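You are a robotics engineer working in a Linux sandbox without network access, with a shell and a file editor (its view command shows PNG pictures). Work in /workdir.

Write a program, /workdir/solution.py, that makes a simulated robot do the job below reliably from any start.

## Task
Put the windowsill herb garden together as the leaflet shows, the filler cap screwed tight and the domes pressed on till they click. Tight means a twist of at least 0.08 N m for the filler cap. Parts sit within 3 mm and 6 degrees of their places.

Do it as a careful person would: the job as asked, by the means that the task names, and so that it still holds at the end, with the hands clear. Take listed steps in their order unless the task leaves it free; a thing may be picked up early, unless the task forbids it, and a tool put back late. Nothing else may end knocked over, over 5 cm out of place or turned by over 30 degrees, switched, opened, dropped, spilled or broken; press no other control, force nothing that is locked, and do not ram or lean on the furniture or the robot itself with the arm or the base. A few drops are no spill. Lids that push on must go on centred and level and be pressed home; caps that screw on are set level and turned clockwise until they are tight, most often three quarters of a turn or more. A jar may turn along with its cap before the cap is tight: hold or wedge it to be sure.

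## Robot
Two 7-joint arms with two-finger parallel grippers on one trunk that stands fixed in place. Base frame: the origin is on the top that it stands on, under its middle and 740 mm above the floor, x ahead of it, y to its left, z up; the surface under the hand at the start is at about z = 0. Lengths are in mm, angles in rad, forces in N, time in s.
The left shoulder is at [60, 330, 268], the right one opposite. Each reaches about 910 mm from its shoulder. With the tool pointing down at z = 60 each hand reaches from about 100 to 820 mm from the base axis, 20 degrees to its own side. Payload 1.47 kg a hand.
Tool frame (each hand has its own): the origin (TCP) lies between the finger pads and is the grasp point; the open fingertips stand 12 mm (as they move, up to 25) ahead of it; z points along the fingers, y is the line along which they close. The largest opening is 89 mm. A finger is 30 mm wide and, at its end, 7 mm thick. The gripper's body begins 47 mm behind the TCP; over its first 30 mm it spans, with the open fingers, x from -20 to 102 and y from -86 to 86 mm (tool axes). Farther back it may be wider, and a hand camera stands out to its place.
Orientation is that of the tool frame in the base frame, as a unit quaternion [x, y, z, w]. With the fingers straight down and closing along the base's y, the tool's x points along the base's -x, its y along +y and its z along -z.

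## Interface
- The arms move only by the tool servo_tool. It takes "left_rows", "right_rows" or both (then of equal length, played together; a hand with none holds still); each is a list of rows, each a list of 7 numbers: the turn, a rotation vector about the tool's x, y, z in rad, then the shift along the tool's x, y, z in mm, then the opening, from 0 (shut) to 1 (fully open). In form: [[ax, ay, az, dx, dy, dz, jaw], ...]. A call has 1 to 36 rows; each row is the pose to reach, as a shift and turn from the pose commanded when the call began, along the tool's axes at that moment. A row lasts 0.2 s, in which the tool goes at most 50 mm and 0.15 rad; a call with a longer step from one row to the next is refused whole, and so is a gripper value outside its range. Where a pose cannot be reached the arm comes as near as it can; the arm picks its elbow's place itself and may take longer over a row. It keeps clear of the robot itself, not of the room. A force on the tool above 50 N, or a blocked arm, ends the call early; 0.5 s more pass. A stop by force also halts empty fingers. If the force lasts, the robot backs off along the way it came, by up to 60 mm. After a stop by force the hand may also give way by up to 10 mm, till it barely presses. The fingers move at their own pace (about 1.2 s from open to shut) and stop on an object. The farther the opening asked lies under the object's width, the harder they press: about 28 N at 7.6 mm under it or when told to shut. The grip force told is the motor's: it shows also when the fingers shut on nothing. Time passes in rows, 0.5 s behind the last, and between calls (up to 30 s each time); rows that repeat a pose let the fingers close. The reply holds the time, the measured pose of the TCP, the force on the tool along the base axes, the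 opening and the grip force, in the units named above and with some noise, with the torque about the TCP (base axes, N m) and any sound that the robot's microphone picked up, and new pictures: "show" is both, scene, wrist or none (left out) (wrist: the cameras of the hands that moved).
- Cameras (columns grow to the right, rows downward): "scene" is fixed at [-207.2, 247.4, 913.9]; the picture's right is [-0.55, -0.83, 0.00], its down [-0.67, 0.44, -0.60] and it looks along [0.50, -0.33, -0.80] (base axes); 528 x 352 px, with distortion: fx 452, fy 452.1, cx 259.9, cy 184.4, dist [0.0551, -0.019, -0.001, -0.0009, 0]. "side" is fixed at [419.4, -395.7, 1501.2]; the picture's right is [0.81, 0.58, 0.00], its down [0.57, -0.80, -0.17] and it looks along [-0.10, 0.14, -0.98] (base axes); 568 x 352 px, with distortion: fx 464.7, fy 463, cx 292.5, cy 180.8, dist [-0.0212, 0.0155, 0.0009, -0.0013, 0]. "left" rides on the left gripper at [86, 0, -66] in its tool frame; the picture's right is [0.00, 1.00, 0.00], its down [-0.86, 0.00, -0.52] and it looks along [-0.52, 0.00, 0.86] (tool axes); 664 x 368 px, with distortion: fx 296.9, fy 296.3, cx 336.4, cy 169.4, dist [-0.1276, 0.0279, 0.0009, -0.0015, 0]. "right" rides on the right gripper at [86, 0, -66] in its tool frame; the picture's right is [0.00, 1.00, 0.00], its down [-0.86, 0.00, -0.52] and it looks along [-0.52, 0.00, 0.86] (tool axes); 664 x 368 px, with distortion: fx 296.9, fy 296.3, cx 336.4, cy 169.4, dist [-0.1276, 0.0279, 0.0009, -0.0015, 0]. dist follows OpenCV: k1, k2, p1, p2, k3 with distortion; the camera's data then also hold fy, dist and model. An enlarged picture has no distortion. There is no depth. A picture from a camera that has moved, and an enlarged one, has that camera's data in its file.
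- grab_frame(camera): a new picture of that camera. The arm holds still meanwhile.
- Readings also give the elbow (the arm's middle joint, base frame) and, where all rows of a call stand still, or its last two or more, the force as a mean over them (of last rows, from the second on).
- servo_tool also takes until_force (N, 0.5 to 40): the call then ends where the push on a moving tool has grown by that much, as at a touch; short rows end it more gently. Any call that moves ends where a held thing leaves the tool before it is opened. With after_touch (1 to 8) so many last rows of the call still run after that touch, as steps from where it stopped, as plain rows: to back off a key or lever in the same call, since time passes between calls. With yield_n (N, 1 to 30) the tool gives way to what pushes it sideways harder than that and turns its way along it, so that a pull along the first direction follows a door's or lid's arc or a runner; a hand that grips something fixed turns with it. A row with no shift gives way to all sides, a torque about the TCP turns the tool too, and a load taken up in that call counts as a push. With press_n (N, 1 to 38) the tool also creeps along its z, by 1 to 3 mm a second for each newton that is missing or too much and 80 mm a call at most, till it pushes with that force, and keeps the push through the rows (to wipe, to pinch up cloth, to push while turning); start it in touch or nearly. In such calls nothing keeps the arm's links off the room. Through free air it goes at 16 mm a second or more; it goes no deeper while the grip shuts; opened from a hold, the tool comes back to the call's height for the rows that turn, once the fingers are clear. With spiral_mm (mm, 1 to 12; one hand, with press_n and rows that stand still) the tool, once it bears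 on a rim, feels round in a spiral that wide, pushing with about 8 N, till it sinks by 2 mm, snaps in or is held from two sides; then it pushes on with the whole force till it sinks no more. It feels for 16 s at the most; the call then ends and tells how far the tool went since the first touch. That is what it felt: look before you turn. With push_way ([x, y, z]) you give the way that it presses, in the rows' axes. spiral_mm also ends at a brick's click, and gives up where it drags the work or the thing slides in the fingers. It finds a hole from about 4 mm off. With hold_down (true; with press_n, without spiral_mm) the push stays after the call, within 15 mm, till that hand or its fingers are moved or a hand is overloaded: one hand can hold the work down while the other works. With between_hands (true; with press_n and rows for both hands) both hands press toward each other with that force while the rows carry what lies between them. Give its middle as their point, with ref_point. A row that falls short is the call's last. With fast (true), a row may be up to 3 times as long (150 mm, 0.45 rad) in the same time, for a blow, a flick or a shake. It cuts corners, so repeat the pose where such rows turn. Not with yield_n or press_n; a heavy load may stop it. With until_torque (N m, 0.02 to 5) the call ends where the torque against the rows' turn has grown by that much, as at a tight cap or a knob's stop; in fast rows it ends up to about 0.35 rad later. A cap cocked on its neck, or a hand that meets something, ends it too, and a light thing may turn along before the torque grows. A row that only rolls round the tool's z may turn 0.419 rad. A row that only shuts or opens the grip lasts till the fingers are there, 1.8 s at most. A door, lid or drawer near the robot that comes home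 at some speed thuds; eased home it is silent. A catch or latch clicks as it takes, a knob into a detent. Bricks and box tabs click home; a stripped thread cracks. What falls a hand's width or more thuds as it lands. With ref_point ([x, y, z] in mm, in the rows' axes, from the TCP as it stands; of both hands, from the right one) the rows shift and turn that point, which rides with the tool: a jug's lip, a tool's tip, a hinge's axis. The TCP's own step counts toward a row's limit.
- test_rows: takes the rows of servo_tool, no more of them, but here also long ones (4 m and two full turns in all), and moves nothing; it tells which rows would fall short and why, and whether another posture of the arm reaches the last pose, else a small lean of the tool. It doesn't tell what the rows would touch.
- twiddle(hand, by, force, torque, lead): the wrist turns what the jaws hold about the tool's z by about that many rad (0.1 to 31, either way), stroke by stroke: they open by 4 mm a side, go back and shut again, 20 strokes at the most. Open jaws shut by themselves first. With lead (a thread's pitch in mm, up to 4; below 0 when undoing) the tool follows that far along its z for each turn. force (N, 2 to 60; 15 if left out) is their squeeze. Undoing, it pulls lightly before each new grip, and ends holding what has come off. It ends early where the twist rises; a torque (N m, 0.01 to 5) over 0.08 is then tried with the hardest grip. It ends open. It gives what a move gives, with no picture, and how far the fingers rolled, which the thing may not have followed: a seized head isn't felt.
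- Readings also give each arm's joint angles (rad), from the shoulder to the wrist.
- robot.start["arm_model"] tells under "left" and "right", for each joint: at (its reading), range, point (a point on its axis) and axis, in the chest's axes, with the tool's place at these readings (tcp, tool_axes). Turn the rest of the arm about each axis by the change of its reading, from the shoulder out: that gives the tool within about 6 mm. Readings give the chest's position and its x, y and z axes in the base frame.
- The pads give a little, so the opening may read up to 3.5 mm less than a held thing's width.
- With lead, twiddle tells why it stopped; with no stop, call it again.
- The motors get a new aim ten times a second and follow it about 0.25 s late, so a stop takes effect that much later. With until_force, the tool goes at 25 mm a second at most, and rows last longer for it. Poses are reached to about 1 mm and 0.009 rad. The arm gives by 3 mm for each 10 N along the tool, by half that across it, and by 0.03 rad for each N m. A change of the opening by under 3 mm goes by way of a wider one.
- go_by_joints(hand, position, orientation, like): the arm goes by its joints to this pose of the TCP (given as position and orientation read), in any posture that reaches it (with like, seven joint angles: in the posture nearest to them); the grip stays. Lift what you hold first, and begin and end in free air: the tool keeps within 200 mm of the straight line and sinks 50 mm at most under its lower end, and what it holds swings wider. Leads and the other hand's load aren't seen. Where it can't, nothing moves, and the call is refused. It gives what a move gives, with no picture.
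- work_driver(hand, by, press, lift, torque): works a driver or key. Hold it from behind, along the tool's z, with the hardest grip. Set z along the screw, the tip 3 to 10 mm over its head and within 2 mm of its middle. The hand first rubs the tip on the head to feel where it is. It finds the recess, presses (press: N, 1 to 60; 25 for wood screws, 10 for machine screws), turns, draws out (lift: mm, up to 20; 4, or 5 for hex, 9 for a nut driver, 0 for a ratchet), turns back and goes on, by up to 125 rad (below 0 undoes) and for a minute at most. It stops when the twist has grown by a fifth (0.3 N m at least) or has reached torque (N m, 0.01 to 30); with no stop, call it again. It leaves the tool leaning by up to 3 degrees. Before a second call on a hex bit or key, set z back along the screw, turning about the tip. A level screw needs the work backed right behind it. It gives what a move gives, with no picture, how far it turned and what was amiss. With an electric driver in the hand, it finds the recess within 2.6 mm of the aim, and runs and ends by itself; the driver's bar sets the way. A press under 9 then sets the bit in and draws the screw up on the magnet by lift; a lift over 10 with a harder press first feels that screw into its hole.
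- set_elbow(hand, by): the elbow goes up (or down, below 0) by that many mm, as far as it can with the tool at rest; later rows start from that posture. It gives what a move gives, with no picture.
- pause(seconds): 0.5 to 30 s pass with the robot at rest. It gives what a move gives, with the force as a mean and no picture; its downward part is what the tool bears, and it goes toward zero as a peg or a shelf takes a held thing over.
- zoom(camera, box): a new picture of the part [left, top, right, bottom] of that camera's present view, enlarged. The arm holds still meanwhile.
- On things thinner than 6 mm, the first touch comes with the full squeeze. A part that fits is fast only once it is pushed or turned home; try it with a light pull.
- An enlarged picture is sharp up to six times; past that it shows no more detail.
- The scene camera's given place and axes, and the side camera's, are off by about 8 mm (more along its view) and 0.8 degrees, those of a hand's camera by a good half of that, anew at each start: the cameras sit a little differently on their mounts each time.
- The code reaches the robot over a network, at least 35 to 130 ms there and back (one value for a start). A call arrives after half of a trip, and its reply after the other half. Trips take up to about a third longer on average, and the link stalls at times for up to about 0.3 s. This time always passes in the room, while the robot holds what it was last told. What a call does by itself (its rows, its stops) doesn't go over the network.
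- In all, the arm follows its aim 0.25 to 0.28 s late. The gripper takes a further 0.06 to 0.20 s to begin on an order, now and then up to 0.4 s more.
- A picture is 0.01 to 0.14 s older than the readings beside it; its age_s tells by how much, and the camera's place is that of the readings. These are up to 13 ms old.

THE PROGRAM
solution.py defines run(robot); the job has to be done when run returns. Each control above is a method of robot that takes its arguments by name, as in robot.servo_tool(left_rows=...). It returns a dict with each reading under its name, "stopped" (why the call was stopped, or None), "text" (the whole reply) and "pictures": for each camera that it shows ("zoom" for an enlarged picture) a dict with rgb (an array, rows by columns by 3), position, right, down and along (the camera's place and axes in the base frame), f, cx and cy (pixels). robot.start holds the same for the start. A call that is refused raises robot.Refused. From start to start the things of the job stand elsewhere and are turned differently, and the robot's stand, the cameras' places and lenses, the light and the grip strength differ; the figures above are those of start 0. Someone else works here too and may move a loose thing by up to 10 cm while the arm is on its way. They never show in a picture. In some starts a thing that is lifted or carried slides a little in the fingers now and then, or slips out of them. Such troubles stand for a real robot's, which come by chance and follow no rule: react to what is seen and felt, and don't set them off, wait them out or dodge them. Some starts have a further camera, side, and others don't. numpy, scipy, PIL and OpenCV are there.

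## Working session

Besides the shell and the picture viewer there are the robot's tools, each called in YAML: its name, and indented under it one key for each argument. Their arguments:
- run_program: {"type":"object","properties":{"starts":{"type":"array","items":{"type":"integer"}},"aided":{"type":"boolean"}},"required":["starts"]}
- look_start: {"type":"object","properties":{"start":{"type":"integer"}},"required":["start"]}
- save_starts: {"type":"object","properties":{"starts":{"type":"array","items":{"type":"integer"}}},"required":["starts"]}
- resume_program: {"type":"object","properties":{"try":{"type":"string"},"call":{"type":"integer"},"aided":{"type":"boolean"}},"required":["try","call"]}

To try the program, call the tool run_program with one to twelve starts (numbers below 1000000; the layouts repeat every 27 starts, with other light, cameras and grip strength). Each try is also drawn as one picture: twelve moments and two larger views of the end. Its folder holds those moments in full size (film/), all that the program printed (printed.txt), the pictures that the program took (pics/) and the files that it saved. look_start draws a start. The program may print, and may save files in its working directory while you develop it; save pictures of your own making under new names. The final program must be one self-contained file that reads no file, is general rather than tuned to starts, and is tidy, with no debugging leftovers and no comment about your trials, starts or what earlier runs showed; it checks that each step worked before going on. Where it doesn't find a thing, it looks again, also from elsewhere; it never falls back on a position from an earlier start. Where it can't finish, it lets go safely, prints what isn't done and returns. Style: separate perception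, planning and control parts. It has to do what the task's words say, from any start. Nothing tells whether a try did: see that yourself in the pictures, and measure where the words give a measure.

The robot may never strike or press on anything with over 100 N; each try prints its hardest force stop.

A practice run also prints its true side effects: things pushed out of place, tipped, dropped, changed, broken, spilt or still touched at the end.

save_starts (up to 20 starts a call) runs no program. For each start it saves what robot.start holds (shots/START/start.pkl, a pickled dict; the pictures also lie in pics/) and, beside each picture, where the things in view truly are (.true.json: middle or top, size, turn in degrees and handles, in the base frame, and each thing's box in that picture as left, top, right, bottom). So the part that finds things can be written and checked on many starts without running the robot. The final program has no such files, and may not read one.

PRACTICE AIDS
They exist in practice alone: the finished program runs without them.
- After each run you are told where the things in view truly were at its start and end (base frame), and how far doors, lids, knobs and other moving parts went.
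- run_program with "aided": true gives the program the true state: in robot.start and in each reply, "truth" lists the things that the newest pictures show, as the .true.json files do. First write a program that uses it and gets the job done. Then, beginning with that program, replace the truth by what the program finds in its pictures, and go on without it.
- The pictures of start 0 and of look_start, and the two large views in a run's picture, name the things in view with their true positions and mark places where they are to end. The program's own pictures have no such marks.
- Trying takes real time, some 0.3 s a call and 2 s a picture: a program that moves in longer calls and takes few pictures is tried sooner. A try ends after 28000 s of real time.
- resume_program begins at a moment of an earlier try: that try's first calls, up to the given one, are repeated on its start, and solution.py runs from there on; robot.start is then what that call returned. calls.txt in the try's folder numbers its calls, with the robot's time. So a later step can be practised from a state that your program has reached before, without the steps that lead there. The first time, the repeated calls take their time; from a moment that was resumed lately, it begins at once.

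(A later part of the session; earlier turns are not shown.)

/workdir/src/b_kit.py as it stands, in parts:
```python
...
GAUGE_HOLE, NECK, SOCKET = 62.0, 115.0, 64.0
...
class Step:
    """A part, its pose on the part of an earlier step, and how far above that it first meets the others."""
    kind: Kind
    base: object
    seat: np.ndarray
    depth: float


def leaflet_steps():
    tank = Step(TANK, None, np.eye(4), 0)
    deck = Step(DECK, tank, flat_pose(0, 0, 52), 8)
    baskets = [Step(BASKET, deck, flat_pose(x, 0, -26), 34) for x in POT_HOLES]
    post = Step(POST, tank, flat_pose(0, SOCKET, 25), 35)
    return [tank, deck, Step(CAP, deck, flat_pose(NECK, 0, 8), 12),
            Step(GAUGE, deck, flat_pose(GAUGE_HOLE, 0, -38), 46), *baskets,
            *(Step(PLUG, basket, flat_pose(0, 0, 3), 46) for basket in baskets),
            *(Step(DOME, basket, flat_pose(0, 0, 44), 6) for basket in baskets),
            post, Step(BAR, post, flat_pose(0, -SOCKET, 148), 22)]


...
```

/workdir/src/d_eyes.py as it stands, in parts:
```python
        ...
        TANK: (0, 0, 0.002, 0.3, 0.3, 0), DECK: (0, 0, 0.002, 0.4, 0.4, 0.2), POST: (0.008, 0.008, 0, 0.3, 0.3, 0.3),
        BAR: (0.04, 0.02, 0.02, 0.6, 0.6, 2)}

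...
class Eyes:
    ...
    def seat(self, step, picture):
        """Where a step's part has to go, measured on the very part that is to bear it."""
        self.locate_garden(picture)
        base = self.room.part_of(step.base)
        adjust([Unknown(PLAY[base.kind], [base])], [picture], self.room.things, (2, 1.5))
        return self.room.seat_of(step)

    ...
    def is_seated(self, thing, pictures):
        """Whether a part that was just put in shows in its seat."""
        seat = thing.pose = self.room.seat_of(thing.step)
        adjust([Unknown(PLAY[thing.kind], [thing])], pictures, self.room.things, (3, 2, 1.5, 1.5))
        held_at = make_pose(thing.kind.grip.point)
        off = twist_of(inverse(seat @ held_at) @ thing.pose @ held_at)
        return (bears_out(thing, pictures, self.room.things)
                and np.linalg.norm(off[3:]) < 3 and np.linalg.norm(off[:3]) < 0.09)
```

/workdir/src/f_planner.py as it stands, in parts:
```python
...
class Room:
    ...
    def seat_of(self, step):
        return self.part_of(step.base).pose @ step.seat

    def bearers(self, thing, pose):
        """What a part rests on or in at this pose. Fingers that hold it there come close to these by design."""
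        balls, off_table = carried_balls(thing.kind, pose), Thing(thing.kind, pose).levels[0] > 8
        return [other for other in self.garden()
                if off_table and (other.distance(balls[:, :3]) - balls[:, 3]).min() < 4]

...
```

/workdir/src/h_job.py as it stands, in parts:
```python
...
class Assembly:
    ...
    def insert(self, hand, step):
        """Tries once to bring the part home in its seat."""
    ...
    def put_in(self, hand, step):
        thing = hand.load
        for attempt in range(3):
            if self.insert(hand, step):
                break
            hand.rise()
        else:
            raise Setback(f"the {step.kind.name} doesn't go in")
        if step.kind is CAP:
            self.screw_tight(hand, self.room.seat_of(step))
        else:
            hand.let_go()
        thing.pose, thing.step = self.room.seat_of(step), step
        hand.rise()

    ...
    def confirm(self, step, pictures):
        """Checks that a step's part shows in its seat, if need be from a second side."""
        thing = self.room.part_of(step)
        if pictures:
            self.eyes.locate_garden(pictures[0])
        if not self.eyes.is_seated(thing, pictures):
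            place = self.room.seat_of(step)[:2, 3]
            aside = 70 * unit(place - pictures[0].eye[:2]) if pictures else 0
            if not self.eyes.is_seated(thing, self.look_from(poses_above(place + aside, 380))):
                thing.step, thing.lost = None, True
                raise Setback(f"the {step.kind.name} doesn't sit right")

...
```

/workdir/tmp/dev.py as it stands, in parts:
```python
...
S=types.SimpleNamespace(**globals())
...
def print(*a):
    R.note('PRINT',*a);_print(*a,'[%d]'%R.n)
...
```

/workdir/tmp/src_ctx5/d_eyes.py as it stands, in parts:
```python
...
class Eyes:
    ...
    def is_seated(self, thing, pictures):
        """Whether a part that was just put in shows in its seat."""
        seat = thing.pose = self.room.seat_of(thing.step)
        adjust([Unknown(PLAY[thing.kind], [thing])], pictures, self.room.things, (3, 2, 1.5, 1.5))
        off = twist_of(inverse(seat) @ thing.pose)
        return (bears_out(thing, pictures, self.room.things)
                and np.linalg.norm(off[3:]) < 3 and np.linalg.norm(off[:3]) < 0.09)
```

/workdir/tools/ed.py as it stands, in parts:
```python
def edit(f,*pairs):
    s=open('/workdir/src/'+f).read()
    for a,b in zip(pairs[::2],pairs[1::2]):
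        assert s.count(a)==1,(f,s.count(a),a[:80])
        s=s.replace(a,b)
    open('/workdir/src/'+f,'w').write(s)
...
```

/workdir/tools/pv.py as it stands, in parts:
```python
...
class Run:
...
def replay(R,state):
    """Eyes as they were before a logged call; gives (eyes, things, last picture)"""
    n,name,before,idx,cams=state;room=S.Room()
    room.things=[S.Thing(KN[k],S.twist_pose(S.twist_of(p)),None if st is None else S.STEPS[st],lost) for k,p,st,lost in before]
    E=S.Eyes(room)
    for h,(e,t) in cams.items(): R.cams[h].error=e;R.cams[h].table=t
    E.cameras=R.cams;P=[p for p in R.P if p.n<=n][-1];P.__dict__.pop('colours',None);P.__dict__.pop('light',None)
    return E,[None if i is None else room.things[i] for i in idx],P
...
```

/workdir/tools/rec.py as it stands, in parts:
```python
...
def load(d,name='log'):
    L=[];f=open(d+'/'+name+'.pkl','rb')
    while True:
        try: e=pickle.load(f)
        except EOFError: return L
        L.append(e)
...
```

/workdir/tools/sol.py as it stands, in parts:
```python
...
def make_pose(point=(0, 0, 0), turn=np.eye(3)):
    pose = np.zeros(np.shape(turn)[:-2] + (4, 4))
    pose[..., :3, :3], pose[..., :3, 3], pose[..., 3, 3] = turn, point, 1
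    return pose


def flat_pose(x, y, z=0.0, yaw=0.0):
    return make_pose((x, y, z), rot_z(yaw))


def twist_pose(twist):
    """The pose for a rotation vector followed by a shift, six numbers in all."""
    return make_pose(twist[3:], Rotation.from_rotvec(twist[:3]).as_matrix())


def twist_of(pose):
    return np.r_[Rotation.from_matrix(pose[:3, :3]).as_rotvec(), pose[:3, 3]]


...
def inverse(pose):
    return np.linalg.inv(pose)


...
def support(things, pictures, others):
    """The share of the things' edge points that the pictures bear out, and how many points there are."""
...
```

run_program:
  starts: [12,15,19,27,28,29,30,31,32,33,34,35]
  aided: true

```text
start 12: the program ran to its end; ended at 1360 s after 891 calls; force stops 0; side effects: none; picture: runs/018_start12/film.png
truly, at the start (base frame, mm): garden tank middle [142.0, 151.0, 30.0], turned -175.0 degrees; garden deck middle [382.0, 176.0, 10.0], turned -86.0 degrees; plant basket middle [-17.0, 473.0, 25.0], turned -178.0 degrees; seedling plug middle [385.0, 378.0, 33.0], turned 47.0 degrees; plant basket middle [179.0, 400.0, 25.0], turned 92.0 degrees; seedling plug middle [362.0, 597.0, 33.0], turned 142.0 degrees; plant basket middle [191.0, 287.0, 25.0], turned 106.0 degrees; seedling plug middle [274.0, 333.0, 33.0], turned -120.0 degrees; water gauge middle [347.0, -30.0, 46.0], turned -109.0 degrees; lamp post middle [413.0, -53.0, 90.0], turned -109.0 degrees; lamp bar middle [381.0, -239.0, 13.0], turned -154.0 degrees; filler cap middle [129.0, 10.0, 8.0], turned -71.0 degrees; dome middle [83.0, 561.0, 18.0], turned 66.0 degrees; dome middle [297.0, 467.0, 18.0], turned 94.0 degrees; dome middle [226.0, 653.0, 18.0], turned -113.0 degrees; door panel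 middle [218.0, 780.0, 72.0], turned -90.0 degrees
truly, at the end (base frame, mm): garden tank middle [137.0, 150.0, 30.0], turned -178.0 degrees; garden deck middle [136.0, 163.0, 62.0], turned -178.0 degrees; plant basket middle [119.0, 162.0, 51.0], turned 64.0 degrees; seedling plug middle [245.0, 167.0, 62.0], turned -68.0 degrees; plant basket middle [245.0, 166.0, 51.0], turned 79.0 degrees; seedling plug middle [182.0, 162.0, 62.0], turned 39.0 degrees; plant basket middle [182.0, 163.0, 51.0], turned 110.0 degrees; seedling plug middle [119.0, 162.0, 62.0], turned 167.0 degrees; water gauge middle [75.0, 162.0, 55.0], turned 92.0 degrees; lamp post middle [138.0, 101.0, 110.0], turned -88.0 degrees; lamp bar middle [137.0, 138.0, 184.0], turned -178.0 degrees; filler cap middle [21.0, 160.0, 68.0], turned 98.0 degrees; dome middle [245.0, 166.0, 88.0], turned -68.0 degrees; dome middle [119.0, 162.0, 88.0], turned -39.0 degrees; dome middle [182.0, 163.0, 88.0], turned 145.0 degrees; door panel middle [218.0, 780.0, 72.0], turned -90.0 degrees
Setback: the right arm finds no way with the deck. [78]
Setback: the plug isn't where it was. [353]
Setback: the lamp bar doesn't sit right. [542]
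Setback: the lamp bar doesn't sit right. [577]
Setback: the lamp bar doesn't sit right. [610]
Setback: the lamp bar doesn't sit right. [655]
Setback: the lamp bar doesn't sit right. [689]
Setback: the lamp bar doesn't sit right. [725]
Setback: the lamp bar doesn't sit right. [758]
Setback: the lamp bar doesn't sit right. [804]
Setback: the lamp bar doesn't sit right. [839]
Setback: the lamp bar doesn't sit right. [873]
Giving up: the lamp bar couldn't be put in. [873]
Not done: a lamp bar isn't put in. [875]

start 15: the program ran to its end; ended at 1117 s after 638 calls; force stops 0; side effects: none; picture: runs/018_start15/film.png
truly, at the start (base frame, mm): garden tank middle [277.0, -170.0, 30.0], turned -89.0 degrees; garden deck middle [432.0, -185.0, 10.0], turned -82.0 degrees; plant basket middle [305.0, 98.0, 25.0], turned 53.0 degrees; seedling plug middle [243.0, 223.0, 33.0], turned -101.0 degrees; plant basket middle [137.0, -125.0, 25.0], turned -22.0 degrees; seedling plug middle [388.0, 275.0, 33.0], turned 102.0 degrees; plant basket middle [122.0, 75.0, 25.0], turned 94.0 degrees; seedling plug middle [377.0, 25.0, 33.0], turned -66.0 degrees; water gauge middle [263.0, -390.0, 46.0], turned -114.0 degrees; lamp post middle [327.0, -418.0, 90.0], turned -114.0 degrees; lamp bar middle [241.0, -599.0, 13.0], turned 171.0 degrees; filler cap middle [177.0, -375.0, 8.0], turned 174.0 degrees; dome middle [490.0, 109.0, 18.0], turned -139.0 degrees; dome middle [166.0, 231.0, 18.0], turned 31.0 degrees; dome middle [404.0, 183.0, 18.0], turned 163.0 degrees; garden leaflet middle [624.0, -180.0, 133.0], turned -90.0 degrees
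truly, at the end (base frame, mm): garden tank middle [274.0, -172.0, 30.0], turned -90.0 degrees; garden deck middle [259.0, -172.0, 62.0], turned -90.0 degrees; plant basket middle [259.0, -189.0, 51.0], turned 52.0 degrees; seedling plug middle [260.0, -125.0, 62.0], turned -100.0 degrees; plant basket middle [260.0, -125.0, 51.0], turned 8.0 degrees; seedling plug middle [259.0, -65.0, 62.0], turned 63.0 degrees; plant basket middle [259.0, -65.0, 51.0], turned 124.0 degrees; seedling plug middle [258.0, -189.0, 62.0], turned -66.0 degrees; water gauge middle [259.0, -234.0, 55.0], turned -6.0 degrees; lamp post middle [327.0, -419.0, 90.0], turned -113.0 degrees; lamp bar middle [241.0, -599.0, 13.0], turned 171.0 degrees; filler cap middle [260.0, -287.0, 68.0], turned -78.0 degrees; dome middle [259.0, -189.0, 88.0], turned -154.0 degrees; dome middle [260.0, -125.0, 88.0], turned 1.0 degrees; dome middle [344.0, -107.0, 18.0], turned 158.0 degrees; knob stile middle [206.0, 730.0, 20.0], turned -91.0 degrees
Setback: the right arm finds no way to the plug. [328]
Setback: the right arm finds no way to the plug. [340]
Setback: the dome isn't in the fingers. [413]
Setback: the dome isn't where it was. [492]
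Setback: the dome isn't where it was. [504]
Setback: the dome isn't where it was. [525]
Setback: the dome isn't where it was. [535]
Setback: the dome isn't where it was. [544]
Setback: the dome isn't where it was. [553]
Setback: the dome isn't where it was. [564]
Setback: the dome isn't where it was. [584]
Setback: the dome isn't where it was. [603]
Setback: the dome isn't where it was. [626]
Giving up: the dome couldn't be put in. [626]
Not done: a dome isn't put in; a lamp post isn't put in; a lamp bar isn't put in. [630]

start 19: the program ran to its end; ended at 665 s after 458 calls; force stops 0; side effects: none; picture: runs/018_start19/film.png
truly, at the start (base frame, mm): garden tank middle [311.0, -54.0, 30.0], turned -89.0 degrees; garden deck middle [453.0, -60.0, 10.0], turned -91.0 degrees; plant basket middle [290.0, 393.0, 25.0], turned 132.0 degrees; seedling plug middle [182.0, -18.0, 33.0], turned -109.0 degrees; plant basket middle [399.0, 163.0, 25.0], turned 167.0 degrees; seedling plug middle [109.0, -18.0, 33.0], turned -75.0 degrees; plant basket middle [138.0, 209.0, 25.0], turned -66.0 degrees; seedling plug middle [464.0, 414.0, 33.0], turned 34.0 degrees; water gauge middle [274.0, -290.0, 46.0], turned -97.0 degrees; lamp post middle [343.0, -299.0, 90.0], turned -97.0 degrees; lamp bar middle [529.0, -370.0, 13.0], turned -5.0 degrees; filler cap middle [177.0, -121.0, 8.0], turned 46.0 degrees; dome middle [456.0, 256.0, 18.0], turned -23.0 degrees; dome middle [251.0, 272.0, 18.0], turned 108.0 degrees; dome middle [323.0, 220.0, 18.0], turned 90.0 degrees; garden leaflet middle [615.0, -82.0, 133.0], turned -89.0 degrees
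truly, at the end (base frame, mm): garden tank middle [311.0, -54.0, 30.0], turned -89.0 degrees; garden deck middle [297.0, -53.0, 62.0], turned -89.0 degrees; plant basket middle [296.0, -6.0, 51.0], turned 104.0 degrees; seedling plug middle [296.0, -7.0, 62.0], turned -46.0 degrees; plant basket middle [298.0, -70.0, 51.0], turned 138.0 degrees; seedling plug middle [296.0, 56.0, 62.0], turned 1.0 degrees; plant basket middle [296.0, 55.0, 51.0], turned 56.0 degrees; seedling plug middle [299.0, -70.0, 62.0], turned 7.0 degrees; water gauge middle [298.0, -115.0, 55.0], turned 24.0 degrees; lamp post middle [359.0, -53.0, 110.0], turned 1.0 degrees; lamp bar middle [323.0, -53.0, 184.0], turned -89.0 degrees; filler cap middle [300.0, -168.0, 68.0], turned -101.0 degrees; dome middle [298.0, -70.0, 88.0], turned -52.0 degrees; dome middle [296.0, 55.0, 88.0], turned 34.0 degrees; dome middle [296.0, -6.0, 88.0], turned 31.0 degrees; knob stile middle [206.0, 830.0, 20.0], turned -91.0 degrees
Setback: the left arm finds no way to the water gauge. [114]
The herb garden is put together. [452]

start 27: the program ran to its end; ended at 658 s after 449 calls; force stops 0; side effects: none; picture: runs/018_start27/film.png
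truly, at the start (base frame, mm): garden tank middle [307.0, -192.0, 30.0], turned 96.0 degrees; garden deck middle [450.0, -230.0, 10.0], turned -91.0 degrees; plant basket middle [337.0, 69.0, 25.0], turned -50.0 degrees; seedling plug middle [249.0, 40.0, 33.0], turned 153.0 degrees; plant basket middle [474.0, -32.0, 25.0], turned 167.0 degrees; seedling plug middle [183.0, -137.0, 33.0], turned -45.0 degrees; plant basket middle [170.0, -2.0, 25.0], turned -63.0 degrees; seedling plug middle [261.0, 219.0, 33.0], turned 7.0 degrees; water gauge middle [284.0, -465.0, 46.0], turned -102.0 degrees; lamp post middle [352.0, -480.0, 90.0], turned -102.0 degrees; lamp bar middle [323.0, -657.0, 13.0], turned 163.0 degrees; filler cap middle [472.0, -486.0, 8.0], turned 115.0 degrees; dome middle [550.0, 74.0, 18.0], turned -12.0 degrees; dome middle [109.0, 94.0, 18.0], turned -134.0 degrees; dome middle [332.0, 238.0, 18.0], turned -48.0 degrees; post holder middle [318.0, -473.0, 17.0], turned -102.0 degrees
truly, at the end (base frame, mm): garden tank middle [300.0, -194.0, 30.0], turned 95.0 degrees; garden deck middle [314.0, -193.0, 62.0], turned 95.0 degrees; plant basket middle [313.0, -177.0, 51.0], turned -104.0 degrees; seedling plug middle [314.0, -177.0, 62.0], turned 127.0 degrees; plant basket middle [318.0, -240.0, 51.0], turned 112.0 degrees; seedling plug middle [318.0, -240.0, 62.0], turned -70.0 degrees; plant basket middle [324.0, -300.0, 51.0], turned -103.0 degrees; seedling plug middle [324.0, -299.0, 62.0], turned -93.0 degrees; water gauge middle [309.0, -131.0, 55.0], turned 38.0 degrees; lamp post middle [251.0, -198.0, 110.0], turned 5.0 degrees; lamp bar middle [288.0, -194.0, 184.0], turned 95.0 degrees; filler cap middle [304.0, -78.0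, 68.0], turned 47.0 degrees; dome middle [318.0, -240.0, 88.0], turned 23.0 degrees; dome middle [313.0, -177.0, 88.0], turned 131.0 degrees; dome middle [324.0, -300.0, 88.0], turned -161.0 degrees; knob stile middle [206.0, 680.0, 20.0], turned -91.0 degrees
The herb garden is put together. [449]

start 28: the program ran to its end; ended at 692 s after 464 calls; force stops 0; side effects: none; picture: runs/018_start28/film.png
truly, at the start (base frame, mm): garden tank middle [311.0, 152.0, 30.0], turned 93.0 degrees; garden deck middle [450.0, 104.0, 10.0], turned -89.0 degrees; plant basket middle [172.0, 96.0, 25.0], turned 56.0 degrees; seedling plug middle [453.0, 311.0, 33.0], turned -12.0 degrees; plant basket middle [303.0, 366.0, 25.0], turned -85.0 degrees; seedling plug middle [103.0, 458.0, 33.0], turned 35.0 degrees; plant basket middle [392.0, 611.0, 25.0], turned -11.0 degrees; seedling plug middle [283.0, 481.0, 33.0], turned -147.0 degrees; water gauge middle [224.0, -109.0, 46.0], turned -112.0 degrees; lamp post middle [289.0, -136.0, 90.0], turned -112.0 degrees; lamp bar middle [288.0, -295.0, 13.0], turned 155.0 degrees; filler cap middle [118.0, 24.0, 8.0], turned 83.0 degrees; dome middle [380.0, 363.0, 18.0], turned 179.0 degrees; dome middle [483.0, 471.0, 18.0], turned 25.0 degrees; dome middle [235.0, 557.0, 18.0], turned -107.0 degrees; garden leaflet middle [616.0, 114.0, 133.0], turned -89.0 degrees
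truly, at the end (base frame, mm): garden tank middle [306.0, 150.0, 30.0], turned 94.0 degrees; garden deck middle [321.0, 150.0, 62.0], turned 93.0 degrees; plant basket middle [320.0, 167.0, 51.0], turned 74.0 degrees; seedling plug middle [320.0, 167.0, 62.0], turned -25.0 degrees; plant basket middle [328.0, 42.0, 51.0], turned -125.0 degrees; seedling plug middle [328.0, 42.0, 62.0], turned 39.0 degrees; plant basket middle [323.0, 103.0, 51.0], turned -22.0 degrees; seedling plug middle [323.0, 104.0, 62.0], turned -172.0 degrees; water gauge middle [317.0, 212.0, 55.0], turned -32.0 degrees; lamp post middle [258.0, 147.0, 110.0], turned -86.0 degrees; lamp bar middle [294.0, 149.0, 184.0], turned 94.0 degrees; filler cap middle [314.0, 265.0, 68.0], turned -16.0 degrees; dome middle [323.0, 103.0, 88.0], turned 73.0 degrees; dome middle [320.0, 167.0, 88.0], turned -31.0 degrees; dome middle [328.0, 42.0, 88.0], turned -148.0 degrees; door panel middle [268.0, 730.0, 72.0], turned -90.0 degrees
Setback: the dome isn't where it was. [339]
The herb garden is put together. [463]

start 29: the program ran to its end; ended at 1387 s after 895 calls; force stops 0; side effects: none; picture: runs/018_start29/film.png
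truly, at the start (base frame, mm): garden tank middle [250.0, -256.0, 30.0], turned -113.0 degrees; garden deck middle [439.0, -275.0, 10.0], turned -87.0 degrees; plant basket middle [265.0, 62.0, 25.0], turned 49.0 degrees; seedling plug middle [339.0, -14.0, 33.0], turned 165.0 degrees; plant basket middle [238.0, 169.0, 25.0], turned 119.0 degrees; seedling plug middle [455.0, 30.0, 33.0], turned -131.0 degrees; plant basket middle [108.0, 17.0, 25.0], turned -113.0 degrees; seedling plug middle [435.0, 205.0, 33.0], turned -13.0 degrees; water gauge middle [308.0, -480.0, 46.0], turned -101.0 degrees; lamp post middle [376.0, -493.0, 90.0], turned -101.0 degrees; lamp bar middle [252.0, -715.0, 13.0], turned -147.0 degrees; filler cap middle [78.0, -484.0, 8.0], turned 124.0 degrees; dome middle [524.0, -42.0, 18.0], turned 11.0 degrees; dome middle [529.0, 71.0, 18.0], turned -126.0 degrees; dome middle [247.0, -31.0, 18.0], turned 122.0 degrees; garden leaflet middle [616.0, -342.0, 133.0], turned -88.0 degrees
truly, at the end (base frame, mm): garden tank middle [250.0, -256.0, 30.0], turned -113.0 degrees; garden deck middle [237.0, -251.0, 62.0], turned -113.0 degrees; plant basket middle [256.0, -210.0, 51.0], turned 26.0 degrees; seedling plug middle [231.0, -267.0, 62.0], turned -127.0 degrees; plant basket middle [280.0, -153.0, 51.0], turned 52.0 degrees; seedling plug middle [256.0, -211.0, 62.0], turned -140.0 degrees; plant basket middle [231.0, -266.0, 51.0], turned 135.0 degrees; seedling plug middle [279.0, -154.0, 62.0], turned -67.0 degrees; water gauge middle [213.0, -308.0, 55.0], turned -33.0 degrees; lamp post middle [296.0, -276.0, 110.0], turned -23.0 degrees; lamp bar middle [223.0, 25.0, 13.0], turned -114.0 degrees; filler cap middle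 [192.0, -357.0, 68.0], turned -3.0 degrees; dome middle [280.0, -153.0, 88.0], turned 19.0 degrees; dome middle [256.0, -210.0, 88.0], turned -179.0 degrees; dome middle [231.0, -266.0, 88.0], turned 129.0 degrees; knob stile middle [206.0, 630.0, 20.0], turned -91.0 degrees
Setback: the deck isn't in the fingers. [48]
Setback: the lamp bar doesn't sit right. [486]
Setback: the lamp bar doesn't sit right. [536]
Setback: the lamp bar doesn't sit right. [570]
Setback: the lamp bar doesn't go in. [622]
Setback: the lamp bar doesn't sit right. [662]
Setback: the lamp bar doesn't sit right. [692]
Setback: the lamp bar doesn't go in. [741]
Setback: the lamp bar doesn't sit right. [781]
Setback: the lamp bar doesn't sit right. [814]
Setback: the lamp bar doesn't go in. [864]
Giving up: the lamp bar couldn't be put in. [864]
Not done: a lamp bar isn't put in. [878]

start 30: the program ran to its end; ended at 894 s after 575 calls; force stops 0; side effects: none; picture: runs/018_start30/film.png
truly, at the start (base frame, mm): garden tank middle [216.0, -207.0, 30.0], turned -90.0 degrees; garden deck middle [354.0, -159.0, 10.0], turned -91.0 degrees; plant basket middle [139.0, 68.0, 25.0], turned 98.0 degrees; seedling plug middle [196.0, 4.0, 33.0], turned 4.0 degrees; plant basket middle [164.0, 187.0, 25.0], turned -125.0 degrees; seedling plug middle [243.0, 90.0, 33.0], turned -141.0 degrees; plant basket middle [58.0, 230.0, 25.0], turned 48.0 degrees; seedling plug middle [257.0, 2.0, 33.0], turned -54.0 degrees; water gauge middle [289.0, -426.0, 46.0], turned -79.0 degrees; lamp post middle [357.0, -412.0, 90.0], turned -79.0 degrees; lamp bar middle [225.0, -568.0, 13.0], turned 172.0 degrees; filler cap middle [93.0, -180.0, 8.0], turned 50.0 degrees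; dome middle [362.0, 84.0, 18.0], turned 178.0 degrees; dome middle [76.0, -93.0, 18.0], turned 65.0 degrees; dome middle [327.0, 250.0, 18.0], turned 9.0 degrees; garden leaflet middle [516.0, -157.0, 133.0], turned -91.0 degrees
truly, at the end (base frame, mm): garden tank middle [212.0, -210.0, 30.0], turned -90.0 degrees; garden deck middle [198.0, -211.0, 62.0], turned -90.0 degrees; plant basket middle [199.0, -228.0, 51.0], turned 40.0 degrees; seedling plug middle [199.0, -229.0, 62.0], turned -85.0 degrees; plant basket middle [199.0, -166.0, 51.0], turned 160.0 degrees; seedling plug middle [199.0, -166.0, 62.0], turned -171.0 degrees; plant basket middle [197.0, -104.0, 51.0], turned -27.0 degrees; seedling plug middle [197.0, -104.0, 62.0], turned -54.0 degrees; water gauge middle [198.0, -273.0, 55.0], turned -49.0 degrees; lamp post middle [261.0, -210.0, 110.0], turned 0.0 degrees; lamp bar middle [224.0, -210.0, 184.0], turned -90.0 degrees; filler cap middle [198.0, -326.0, 68.0], turned -173.0 degrees; dome middle [198.0, -228.0, 88.0], turned -91.0 degrees; dome middle [197.0, -104.0, 88.0], turned 20.0 degrees; dome middle [199.0, -166.0, 88.0], turned -66.0 degrees; knob stile middle [106.0, 730.0, 20.0], turned -91.0 degrees
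The herb garden is put together. [562]

start 31: the program ran to its end; ended at 735 s after 529 calls; force stops 0; side effects: none; picture: runs/018_start31/film.png
truly, at the start (base frame, mm): garden tank middle [293.0, -345.0, 30.0], turned -88.0 degrees; garden deck middle [456.0, -338.0, 10.0], turned -94.0 degrees; plant basket middle [194.0, -134.0, 25.0], turned -79.0 degrees; seedling plug middle [175.0, -302.0, 33.0], turned -134.0 degrees; plant basket middle [241.0, -38.0, 25.0], turned 157.0 degrees; seedling plug middle [504.0, 126.0, 33.0], turned 126.0 degrees; plant basket middle [337.0, 124.0, 25.0], turned 78.0 degrees; seedling plug middle [429.0, -132.0, 33.0], turned 81.0 degrees; water gauge middle [322.0, -558.0, 46.0], turned -99.0 degrees; lamp post middle [391.0, -569.0, 90.0], turned -99.0 degrees; lamp bar middle [263.0, -754.0, 13.0], turned 28.0 degrees; filler cap middle [177.0, -540.0, 8.0], turned 83.0 degrees; dome middle [235.0, 69.0, 18.0], turned -178.0 degrees; dome middle [461.0, 28.0, 18.0], turned 51.0 degrees; dome middle [436.0, -52.0, 18.0], turned 103.0 degrees; post holder middle [356.0, -563.0, 17.0], turned -99.0 degrees
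truly, at the end (base frame, mm): garden tank middle [293.0, -345.0, 30.0], turned -88.0 degrees; garden deck middle [280.0, -346.0, 62.0], turned -88.0 degrees; plant basket middle [280.0, -299.0, 51.0], turned -89.0 degrees; seedling plug middle [277.0, -238.0, 62.0], turned -101.0 degrees; plant basket middle [281.0, -362.0, 51.0], turned 173.0 degrees; seedling plug middle [279.0, -299.0, 62.0], turned 100.0 degrees; plant basket middle [277.0, -239.0, 51.0], turned 64.0 degrees; seedling plug middle [281.0, -362.0, 62.0], turned 99.0 degrees; water gauge middle [282.0, -408.0, 55.0], turned -37.0 degrees; lamp post middle [342.0, -343.0, 110.0], turned -88.0 degrees; lamp bar middle [305.0, -344.0, 184.0], turned -88.0 degrees; filler cap middle [283.0, -461.0, 68.0], turned -77.0 degrees; dome middle [280.0, -299.0, 88.0], turned 138.0 degrees; dome middle [277.0, -239.0, 88.0], turned 38.0 degrees; dome middle [281.0, -362.0, 88.0], turned 120.0 degrees; end rail middle [255.0, 870.0, 83.0], turned -90.0 degrees
Setback: the left arm finds no way to the plug. [296]
The herb garden is put together. [517]

start 32: the program ran to its end; ended at 166 s after 89 calls; force stops 0; side effects: none; picture: runs/018_start32/film.png
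truly, at the start (base frame, mm): garden tank middle [304.0, -80.0, 30.0], turned -90.0 degrees; garden deck middle [451.0, -99.0, 10.0], turned -95.0 degrees; plant basket middle [366.0, 178.0, 25.0], turned 125.0 degrees; seedling plug middle [191.0, -32.0, 33.0], turned -75.0 degrees; plant basket middle [123.0, -109.0, 25.0], turned -173.0 degrees; seedling plug middle [106.0, -17.0, 33.0], turned 53.0 degrees; plant basket middle [246.0, 394.0, 25.0], turned 93.0 degrees; seedling plug middle [512.0, 325.0, 33.0], turned 9.0 degrees; water gauge middle [338.0, -306.0, 46.0], turned -98.0 degrees; lamp post middle [408.0, -316.0, 90.0], turned -98.0 degrees; lamp bar middle [305.0, -466.0, 13.0], turned -172.0 degrees; filler cap middle [55.0, -209.0, 8.0], turned -117.0 degrees; dome middle [450.0, 215.0, 18.0], turned -112.0 degrees; dome middle [274.0, 310.0, 18.0], turned -118.0 degrees; dome middle [169.0, 107.0, 18.0], turned 62.0 degrees; garden leaflet middle [624.0, -80.0, 133.0], turned -90.0 degrees
truly, at the end (base frame, mm): garden tank middle [304.0, -80.0, 30.0], turned -90.0 degrees; garden deck middle [290.0, -80.0, 62.0], turned -90.0 degrees; plant basket middle [366.0, 178.0, 25.0], turned 125.0 degrees; seedling plug middle [191.0, -32.0, 33.0], turned -75.0 degrees; plant basket middle [123.0, -109.0, 25.0], turned -173.0 degrees; seedling plug middle [106.0, -17.0, 33.0], turned 53.0 degrees; plant basket middle [246.0, 394.0, 25.0], turned 93.0 degrees; seedling plug middle [512.0, 325.0, 33.0], turned 9.0 degrees; water gauge middle [338.0, -306.0, 46.0], turned -98.0 degrees; lamp post middle [408.0, -316.0, 90.0], turned -98.0 degrees; lamp bar middle [305.0, -466.0, 13.0], turned -172.0 degrees; filler cap middle [73.0, -306.0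, 8.0], turned -117.0 degrees; dome middle [450.0, 215.0, 18.0], turned -112.0 degrees; dome middle [274.0, 310.0, 18.0], turned -118.0 degrees; dome middle [169.0, 107.0, 18.0], turned 62.0 degrees; knob stile middle [206.0, 830.0, 20.0], turned -91.0 degrees
Setback: the filler cap isn't in the fingers. [70]
Setback: no filler cap can be brought to its seat. [85]
Setback: no filler cap can be brought to its seat. [85]
Setback: no filler cap can be brought to its seat. [85]
Setback: no filler cap can be brought to its seat. [85]
Setback: no filler cap can be brought to its seat. [85]
Setback: no filler cap can be brought to its seat. [85]
Setback: no filler cap can be brought to its seat. [85]
Setback: no filler cap can be brought to its seat. [85]
Setback: no filler cap can be brought to its seat. [85]
Giving up: the filler cap couldn't be put in. [85]
Not done: a filler cap isn't put in; a water gauge isn't put in; a basket isn't put in; a basket isn't put in; a basket isn't put in; a plug isn't put in; a plug isn't put in; a plug isn't put in; a dome isn't put in; a dome isn't put in; a dome isn't put in; a lamp post isn't put in; a lamp bar isn't put in. [89]

start 33: the program ran to its end; ended at 699 s after 449 calls; force stops 0; side effects: none; picture: runs/018_start33/film.png
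truly, at the start (base frame, mm): garden tank middle [189.0, -167.0, 30.0], turned -179.0 degrees; garden deck middle [450.0, -80.0, 10.0], turned -91.0 degrees; plant basket middle [320.0, 232.0, 25.0], turned -23.0 degrees; seedling plug middle [400.0, 161.0, 33.0], turned 4.0 degrees; plant basket middle [172.0, 408.0, 25.0], turned 40.0 degrees; seedling plug middle [393.0, 247.0, 33.0], turned 144.0 degrees; plant basket middle [319.0, 373.0, 25.0], turned -38.0 degrees; seedling plug middle [188.0, 107.0, 33.0], turned 45.0 degrees; water gauge middle [379.0, -317.0, 46.0], turned -84.0 degrees; lamp post middle [448.0, -310.0, 90.0], turned -84.0 degrees; lamp bar middle [333.0, -455.0, 13.0], turned -174.0 degrees; filler cap middle [201.0, -349.0, 8.0], turned 44.0 degrees; dome middle [84.0, 106.0, 18.0], turned 55.0 degrees; dome middle [266.0, 131.0, 18.0], turned -5.0 degrees; dome middle [361.0, -13.0, 18.0], turned -92.0 degrees; garden leaflet middle [615.0, -88.0, 133.0], turned -88.0 degrees
truly, at the end (base frame, mm): garden tank middle [185.0, -160.0, 30.0], turned -180.0 degrees; garden deck middle [186.0, -147.0, 62.0], turned -180.0 degrees; plant basket middle [171.0, -148.0, 51.0], turned -53.0 degrees; seedling plug middle [295.0, -145.0, 62.0], turned -26.0 degrees; plant basket middle [295.0, -146.0, 51.0], turned 26.0 degrees; seedling plug middle [172.0, -148.0, 62.0], turned 40.0 degrees; plant basket middle [232.0, -148.0, 51.0], turned -68.0 degrees; seedling plug middle [232.0, -148.0, 62.0], turned 30.0 degrees; water gauge middle [124.0, -147.0, 55.0], turned -54.0 degrees; lamp post middle [186.0, -209.0, 110.0], turned 0.0 degrees; lamp bar middle [186.0, -172.0, 184.0], turned -180.0 degrees; filler cap middle [71.0, -147.0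, 68.0], turned -88.0 degrees; dome middle [295.0, -146.0, 88.0], turned -3.0 degrees; dome middle [232.0, -148.0, 88.0], turned -5.0 degrees; dome middle [171.0, -148.0, 88.0], turned -137.0 degrees; knob stile middle [206.0, 830.0, 20.0], turned -91.0 degrees
The herb garden is put together. [449]

start 34: the program ran to its end; ended at 890 s after 517 calls; force stops 0; side effects: none; picture: runs/018_start34/film.png
truly, at the start (base frame, mm): garden tank middle [305.0, -173.0, 30.0], turned -87.0 degrees; garden deck middle [454.0, -159.0, 10.0], turned -87.0 degrees; plant basket middle [140.0, -130.0, 25.0], turned -24.0 degrees; seedling plug middle [297.0, 88.0, 33.0], turned 34.0 degrees; plant basket middle [103.0, -40.0, 25.0], turned 166.0 degrees; seedling plug middle [192.0, -3.0, 33.0], turned 96.0 degrees; plant basket middle [112.0, 148.0, 25.0], turned -114.0 degrees; seedling plug middle [517.0, 94.0, 33.0], turned -91.0 degrees; water gauge middle [363.0, -381.0, 46.0], turned -108.0 degrees; lamp post middle [430.0, -403.0, 90.0], turned -108.0 degrees; lamp bar middle [418.0, -611.0, 13.0], turned 135.0 degrees; filler cap middle [155.0, -372.0, 8.0], turned -127.0 degrees; dome middle [161.0, -275.0, 18.0], turned -13.0 degrees; dome middle [384.0, 78.0, 18.0], turned -130.0 degrees; dome middle [401.0, 208.0, 18.0], turned 157.0 degrees; post holder middle [396.0, -392.0, 17.0], turned -108.0 degrees
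truly, at the end (base frame, mm): garden tank middle [299.0, -167.0, 30.0], turned -87.0 degrees; garden deck middle [285.0, -169.0, 62.0], turned -87.0 degrees; plant basket middle [287.0, -185.0, 51.0], turned -13.0 degrees; seedling plug middle [286.0, -185.0, 62.0], turned -24.0 degrees; plant basket middle [283.0, -124.0, 51.0], turned 125.0 degrees; seedling plug middle [283.0, -124.0, 62.0], turned 52.0 degrees; plant basket middle [280.0, -61.0, 51.0], turned -170.0 degrees; seedling plug middle [279.0, -61.0, 62.0], turned -75.0 degrees; water gauge middle [289.0, -230.0, 55.0], turned -30.0 degrees; lamp post middle [430.0, -403.0, 90.0], turned -108.0 degrees; lamp bar middle [418.0, -611.0, 13.0], turned 135.0 degrees; filler cap middle [292.0, -284.0, 68.0], turned 116.0 degrees; dome middle [161.0, -275.0, 18.0], turned -13.0 degrees; dome middle [287.0, -185.0, 88.0], turned -142.0 degrees; dome middle [283.0, -124.0, 88.0], turned 145.0 degrees; knob stile middle [206.0, 730.0, 20.0], turned -91.0 degrees
Setback: the left arm finds no way to the dome. [379]
Setback: the right arm finds no way to the dome. [387]
Setback: the left arm finds no way to the dome. [400]
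Setback: the left arm finds no way to the dome. [409]
Setback: the right arm finds no way to the dome. [423]
Setback: the right arm finds no way to the dome. [426]
Setback: the left arm finds no way to the dome. [440]
Setback: the right arm finds no way to the dome. [449]
Setback: the left arm finds no way to the dome. [465]
Setback: the left arm finds no way to the dome. [471]
Giving up: the dome couldn't be put in. [471]
Not done: a dome isn't put in; a lamp post isn't put in; a lamp bar isn't put in. [472]

start 35: the program ran to its end; ended at 1030 s after 636 calls; force stops 0; side effects: none; picture: runs/018_start35/film.png
truly, at the start (base frame, mm): garden tank middle [249.0, -307.0, 30.0], turned -91.0 degrees; garden deck middle [401.0, -322.0, 10.0], turned -89.0 degrees; plant basket middle [189.0, 160.0, 25.0], turned 60.0 degrees; seedling plug middle [357.0, 135.0, 33.0], turned 126.0 degrees; plant basket middle [53.0, -111.0, 25.0], turned 143.0 degrees; seedling plug middle [218.0, -94.0, 33.0], turned -69.0 degrees; plant basket middle [191.0, 30.0, 25.0], turned -169.0 degrees; seedling plug middle [151.0, -101.0, 33.0], turned 75.0 degrees; water gauge middle [261.0, -530.0, 46.0], turned -105.0 degrees; lamp post middle [329.0, -548.0, 90.0], turned -105.0 degrees; lamp bar middle [308.0, -754.0, 13.0], turned -126.0 degrees; filler cap middle [134.0, -204.0, 8.0], turned 116.0 degrees; dome middle [431.0, 64.0, 18.0], turned -120.0 degrees; dome middle [299.0, 18.0, 18.0], turned -81.0 degrees; dome middle [405.0, -118.0, 18.0], turned 20.0 degrees; garden leaflet middle [574.0, -330.0, 133.0], turned -90.0 degrees
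truly, at the end (base frame, mm): garden tank middle [249.0, -307.0, 30.0], turned -91.0 degrees; garden deck middle [235.0, -307.0, 62.0], turned -92.0 degrees; plant basket middle [239.0, -200.0, 51.0], turned 28.0 degrees; seedling plug middle [239.0, -200.0, 62.0], turned 96.0 degrees; plant basket middle [237.0, -261.0, 51.0], turned 97.0 degrees; seedling plug middle [237.0, -261.0, 62.0], turned -71.0 degrees; plant basket middle [236.0, -323.0, 51.0], turned 119.0 degrees; seedling plug middle [235.0, -323.0, 62.0], turned -16.0 degrees; water gauge middle [233.0, -369.0, 55.0], turned -46.0 degrees; lamp post middle [298.0, -308.0, 110.0], turned -91.0 degrees; lamp bar middle [261.0, -307.0, 184.0], turned -91.0 degrees; filler cap middle [232.0, -422.0, 68.0], turned -94.0 degrees; dome middle [239.0, -200.0, 88.0], turned 178.0 degrees; dome middle [236.0, -323.0, 88.0], turned -127.0 degrees; dome middle [237.0, -261.0, 88.0], turned 109.0 degrees
Setback: the basket isn't where it was. [135]
Setback: the lamp bar doesn't sit right. [446]
Setback: the lamp bar isn't where it was. [458]
Setback: the lamp bar isn't where it was. [471]
Setback: the lamp bar isn't where it was. [484]
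Setback: the lamp bar isn't where it was. [497]
Setback: the lamp bar doesn't go in. [546]
Setback: the lamp bar doesn't sit right. [589]
Setback: the lamp bar isn't where it was. [600]
Setback: the lamp bar isn't where it was. [613]
Setback: the lamp bar isn't where it was. [626]
Giving up: the lamp bar couldn't be put in. [626]
Not done: a lamp bar isn't put in. [629]
```

```bash
cd /workdir && for s in 12 29 35; do grep "seated.*bar" runs/018_start$s/trace.txt | head -3 | cut -c1-110; done; cat runs/01[78]_start*/trace.txt | grep "seated.*bar" | sed 's/.*seated \[//; s/\].*bar//; s/ err.*tilt//' | awk '{print $3,$5}' | sort -n | tr '\n' ';' | cut -c1-700; echo; sed -n '/pick filler cap/,$p' runs/018_start32/trace.txt | grep -v "go_by\| pic " | sed 's/T \[[^]]*\]//' | cut -c1-170 | head -16
```

```text
   > seated [-0.9 -1.  -2. ] lamp bar 0.94/187 err [ 0.1 -1.1  0.8] tilt 3.7/3 yaw -0.3
   > seated [-0.8 -0.4 -1.8] lamp bar 0.35/144 err [ 0.3 -2.8 -1.1] tilt 0.7/3 yaw 0.2 BIG
   > seated [ 0.1 -1.   2.8] lamp bar 0.91/181 err [ 0.2 -0.5  0.9] tilt 4.5/4 yaw -0.3
   > seated [ 0.3 -1.1 -2.4] lamp bar 0.95/207 err [ 1.3 -0.6  1.6] tilt 3.8/3 yaw -0.2
   > seated [ 0.1 -0.2 -0.9] lamp bar 0.30/171 err [ 3.1 -1.1  1.3] tilt 0.3/3 yaw 0.1 BIG
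   > seated [-0.2 -1.1 -2.4] lamp bar 0.95/195 err [0.6 0.1 1.4] tilt 3.3/3 yaw -0.1
   > seated [ 0.  -1.  -2.3] lamp bar 0.98/192 err [ 0.9 -0.3  1.6] tilt 4.0/3 yaw -0.4
   > seated [-0.2  1.2  1.2] lamp bar 0.33/123 err [ 4.5 -0.3  2.3] tilt 2.6/3 yaw 0.1 BIG
   > seated [-0.2 -1.  -2.4] lamp bar 0.95/185 err [1.  0.1 1.5] tilt 3.7/3 yaw -0.4
-3.1 2.0/3;-3.1 3.5/3;-2.9 2.6/3;-2.8 2.2/3;-2.8 2.8/3;-2.7 0.7/3;-2.7 3.5/3;-2.7 3.7/3;-2.6 3.5/3;-2.5 3.4/3;-2.5 3.9/3;-2.4 2.2/3;-2.4 3.3/3;-2.4 3.4/3;-2.4 3.6/3;-2.4 3.7/3;-2.4 3.7/3;-2.4 3.8/3;-2.3 3.5/3;-2.3 3.5/3;-2.3 3.5/3;-2.3 3.6/3;-2.3 3.8/3;-2.3 4.0/3;-2.3 4.0/3;-2.2 3.6/3;-2.2 3.6/3;-2.2 3.6/3;-2.1 3.3/3;-2.1 3.5/3;-2.1 3.8/3;-2.1 4.2/3;-2. 0.4/3;-2. 0.5/3;-2. 3.7/3;-1.9 1.6/3;-1.9 1.7/3;-1.8 0.7/3;-1.8 3.5/3;-1.5 1.5/3;-1.3 0.3/3;-1.3 1.8/3;-1.3 1.8/3;-1.1 0.1/3;-1.1 1.3/3;-1.1 2.2/3;-0.9 0.3/3;-0.6 0.7/3;-0.3 2.6/3;0.3 1.5/3;0.8 1.9/3;1. 3.0/3;1. 4.2/4;1.2 2.6/3;2.8 4.5/4;

== pick filler cap
59 servo l 107.0 [289.1, -64.7, 187.9] F [0.2, -0.2, -0.9]  gap 57.6 rows1 [0.0, 0.0, 0.0, 0.0, 0.0, 0.0, 0.65]  
62 test l None ['every row is in reach']
   > locate filler cap 0.98/49 err [-1.1 -0.3  0. ] tilt 0.0/0
64 servo l 112.7 [54.9, -204.8, 49.7] F [-0.5, -0.9, 1.0]  gap 57.6 rows4 [-0.0, 0.0, -0.0, 17.88, 0.36, 86.68, 0.65]  
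   > locate filler cap 1.00/49 err [-0.1 -0.3  0. ] tilt 0.0/0
66 servo l 114.0 [53.2, -206.0, 46.0] F [-0.5, -0.2, -0.8]  gap 57.6 rows2 [0.01, -0.0, -0.0, 0.14, -1.19, 4.46, 0.65]  
67 servo l 115.0 [54.4, -205.8, 45.0] F [-0.8, 0.5, -0.1]  gap 57.6 rows2 [-0.0, -0.0, 0.0, 0.11, 0.79, 0.7, 0.65]  
68 servo l 116.7 [53.2, -206.0, 30.6] F [0.1, -0.6, 0.5]  gap 57.6 rows5 [-0.0, 0.0, -0.0, 3.2, -0.38, 15.06, 0.65] {'until_force': 5} 
69 servo l 117.8 [53.1, -206.0, 29.5] F [0.1, -0.1, 0.0]  gap 57.6 rows2 [0.0, -0.01, 0.0, 0.16, 0.79, 0.98, 0.65] {'until_force': 5} 
70 servo l 119.4 [53.6, -206.0, 29.4] F [0.0, 0.4, -0.3]  gap 0.0 rows1 [0.0, 0.0, 0.0, 0.0, 0.0, 0.0, 0.0]  
PRINT Setback: the filler cap isn't in the fingers.
71 servo l 120.9 [53.5, -205.9, 64.6] F [0.2, 0.6, 0.6]  gap 0.0 rows4 [0.0, 0.0, 0.0, -7.09, -0.09, -34.27, 0.0]  
72 servo l 122.2 [54.7, -206.0, 140.6] F [0.1, 0.2, -0.5]  gap 0.0 rows3 [0.0, 0.0, 0.0, -15.35, -0.11, -73.62, 0.0]  
== search_for filler cap
73 servo l 124.2 [54.6, -206.1, 140.4] F [-0.1, 0.0, -0.2]  gap 88.7 rows1 [0.0, 0.0, 0.0, 0.0, 0.0, 0.0, 1.0]  
```

```bash
cd /workdir && sed -n '/isn.t in the fingers/,$p' runs/018_start15/trace.txt | grep "==\|> \(loc\|again\|held\)\|PRINT" | cut -c1-100 | head -34
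```

```text
PRINT Setback: the dome isn't in the fingers.
== search_for dome
   > again lost=False dome 0.79/250 err [-115.9 -116.8   67.8] tilt 90.9/180 BIG
== pick dome
   > locate dome 0.99/96 err [-0.1  1.1  0.5] tilt 0.0/0
   > locate dome 0.99/96 err [0.7 0.5 0.5] tilt 0.0/0
   > held d[ 0.1 -0.  -0.1] p-0.1 dome 0.67/84 err [-0.5 -0.3  0.4] tilt 0.1/0
== put_in dome
   > held d[ 0.1  0.  -0. ] p-0.0 dome 0.62/84 err [ 0.1 -0.2 -0.1] tilt 0.2/0
   > held d[ 0.1  0.  -0.1] p0.0 dome 0.63/84 err [ 0.2 -0.6  0.2] tilt 0.2/1
== pick dome
   > locate dome 1.00/96 err [0.3 0.3 0.5] tilt 0.0/0
   > locate dome 0.99/96 err [-0.3  0.5  0.5] tilt 0.0/0
   > held d[ 0.3 -0.  -0.1] p-0.1 dome 0.34/87 err [-0.1 -0.2 -0.1] tilt 0.2/0
== put_in dome
   > held d[-0.1 -0.1  0. ] p0.0 dome 0.60/87 err [ 0.7 -0.2 -0.2] tilt 0.2/0
   > held d[ 0.1  0.1 -0.1] p0.0 dome 0.72/88 err [-0.1  0.1  0.2] tilt 0.3/1
== pick dome
   > locate dome 0.07/116 err [-30.9 -34.8  -2.2] tilt 90.9/0 BIG
PRINT Setback: the dome isn't where it was.
== search_for dome
   > again lost=False dome 0.68/249 err [-33.7 -37.8  -2.2] tilt 87.5/0 BIG
== pick dome
   > locate dome 0.11/118 err [-33.7 -37.8  -2.2] tilt 87.5/0 BIG
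PRINT Setback: the dome isn't where it was.
== search_for dome
   > again lost=False dome 0.62/250 err [-34.9 -36.9  -2.2] tilt 87.1/0 BIG
== pick dome
   > locate dome 0.17/120 err [-34.9 -36.9  -2.2] tilt 87.1/0 BIG
PRINT Setback: the dome isn't where it was.
== search_for dome
   > again lost=False dome 0.67/251 err [-35.  -33.5  -2.2] tilt 86.2/0 BIG
== pick dome
   > locate dome 0.04/117 err [-35.  -33.5  -2.2] tilt 86.2/0 BIG
```

```bash
cd /workdir && python3 - <<'E'
import sys;sys.path.insert(0,'tools')
from ed import *
edit('b_kit.py','''    seat: np.ndarray
    depth: float
''','''    seat: np.ndarray
    depth: float
    sag: float = 0.0    # by how much it tips over the place where it is held, once it is let go
''','flat_pose(0, -SOCKET, 148), 22)]','flat_pose(0, -SOCKET, 148), 22, 0.052)]')
edit('f_planner.py','''    def bearers(self''','''    def settled(self, step):
        """The pose in which a step's part comes to rest in its seat."""
        pivot = make_pose(np.multiply(step.kind.grip.point, (1, 1, 0.5)))
        return self.seat_of(step) @ pivot @ twist_pose([step.sag, 0, 0, 0, 0, 0]) @ inverse(pivot)

    def bearers(self''')
edit('h_job.py','thing.pose, thing.step = self.room.seat_of(step), step','thing.pose, thing.step = self.room.settled(step), step')
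edit('d_eyes.py','seat = thing.pose = self.room.seat_of(thing.step)','seat = thing.pose = self.room.settled(thing.step)',
'''        held_at = make_pose(thing.kind.grip.point)
        off = twist_of(inverse(seat @ held_at) @ thing.pose @ held_at)
''','''        off = twist_of(inverse(seat) @ thing.pose)
''','np.linalg.norm(off[3:]) < 3 and np.linalg.norm(off[:3]) < 0.09)','np.linalg.norm(off[3:5]) < 3 and abs(off[5]) < 5 and np.linalg.norm(off[:3]) < 0.09)',
'BAR: (0.04, 0.02, 0.02, 0.6, 0.6, 2)','BAR: (0.02, 0.02, 0.02, 0.6, 0.6, 1.5)')
E
python3 build.py >/dev/null; cat > tmp/v5.py <<'E'
import sys;sys.path.insert(0,'tools')
from pv import *
out=[]
for run in sorted(glob.glob('runs/01[78]_start*')):
  R=None;k=0
  for st in rec.load(run,'states'):
    if st[1]!='is_seated' or st[2][st[3][0]][0]!='lamp bar' or k>3: continue
    R=R or Run(run[5:]);k+=1
    E,(t,*_),P=replay(R,st);ok=E.is_seated(t,[P]);o=S.twist_of(S.inverse(E.room.settled(t.step))@t.pose)
    out.append('%s%s %.2f z%.1f'%(run[14:],'' if ok else ' NO',S.support([t],[P],E.room.things)[0],o[5]))
print('; '.join(out))
E
python3 tmp/v5.py; sed -n '/^36[0-9] /,/Giving/p' runs/018_start34/trace.txt | grep "REFUSED\|PRINT\|test" | sed 's/REFUSED go_by_joints it found no way there; nothing moved/R/; s/  */ /g' | awk '/^R/{if(!p)print; p=1; next}{p=0; if(!/PRINT/)print}' | cut -c1-230 | head -24
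```

```text
11 0.95 z1.5; 13 0.93 z1.8; 14 0.83 z1.1; 16 0.95 z1.3; 17 0.91 z1.3; 2 0.93 z1.3; 3 0.92 z1.2; 4 0.94 z0.3; 4 0.98 z0.2; 6 0.96 z1.4; 7 0.96 z1.4; 12 0.94 z1.5; 12 0.94 z-1.0; 12 NO 0.16 z1.5; 12 0.93 z2.4; 19 0.98 z0.8; 27 1.00 z0.3; 28 1.00 z0.3; 29 0.95 z1.1; 29 NO 0.32 z0.2; 29 0.95 z1.2; 29 0.98 z-1.5; 30 0.91 z1.3; 31 0.96 z0.4; 33 1.00 z-0.1; 35 0.98 z1.2; 35 0.93 z-0.7; 35 0.95 z1.2; 35 0.95 z-1.2
R [ 161. -263. 142.] [ 0.9 0.4 0.4 2.3 -0.4 -0.3 0.1]
387 test r row 1 (row 1: the arm would meet the robot's body; short by 69.0 mm and 0.0 rad; no clear posture reaches the last pose from here; it does with the tool turned by [-0.367, 0.262, -0.262] rad about the base axes) ["right
R [ 161. -263. 143.] [ 0.5 0.7 1.2 2.1 1.2 -0.5 -1.6]
R [ 161. -263. 142.] [ 1.6 0.3 -0.1 2. 1.9 0.1 -2. ]
R [ 161. -263. 142.] [-0.9 0.9 2.1 2.8 -0.6 1.9 -2.8]
426 test r row 1 (row 1: the arm would meet the robot's body; short by 69.0 mm and 0.0 rad; no clear posture reaches the last pose from here; it does with the tool turned by [-0.367, 0.262, -0.262] rad about the base axes) ["right
R [ 327. -165. 482.] [-1.9 -1.8 -0. 0.4 0.3 2. -1.7]
449 test r row 1 (row 1: the arm would meet the robot's body; short by 69.0 mm and 0.0 rad; no clear posture reaches the last pose from here; it does with the tool turned by [-0.367, 0.262, -0.262] rad about the base axes) ["right
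R [ 161. -263. 143.] [ 0.6 0.5 0.7 2. -2.1 -0.1 1.7]
```

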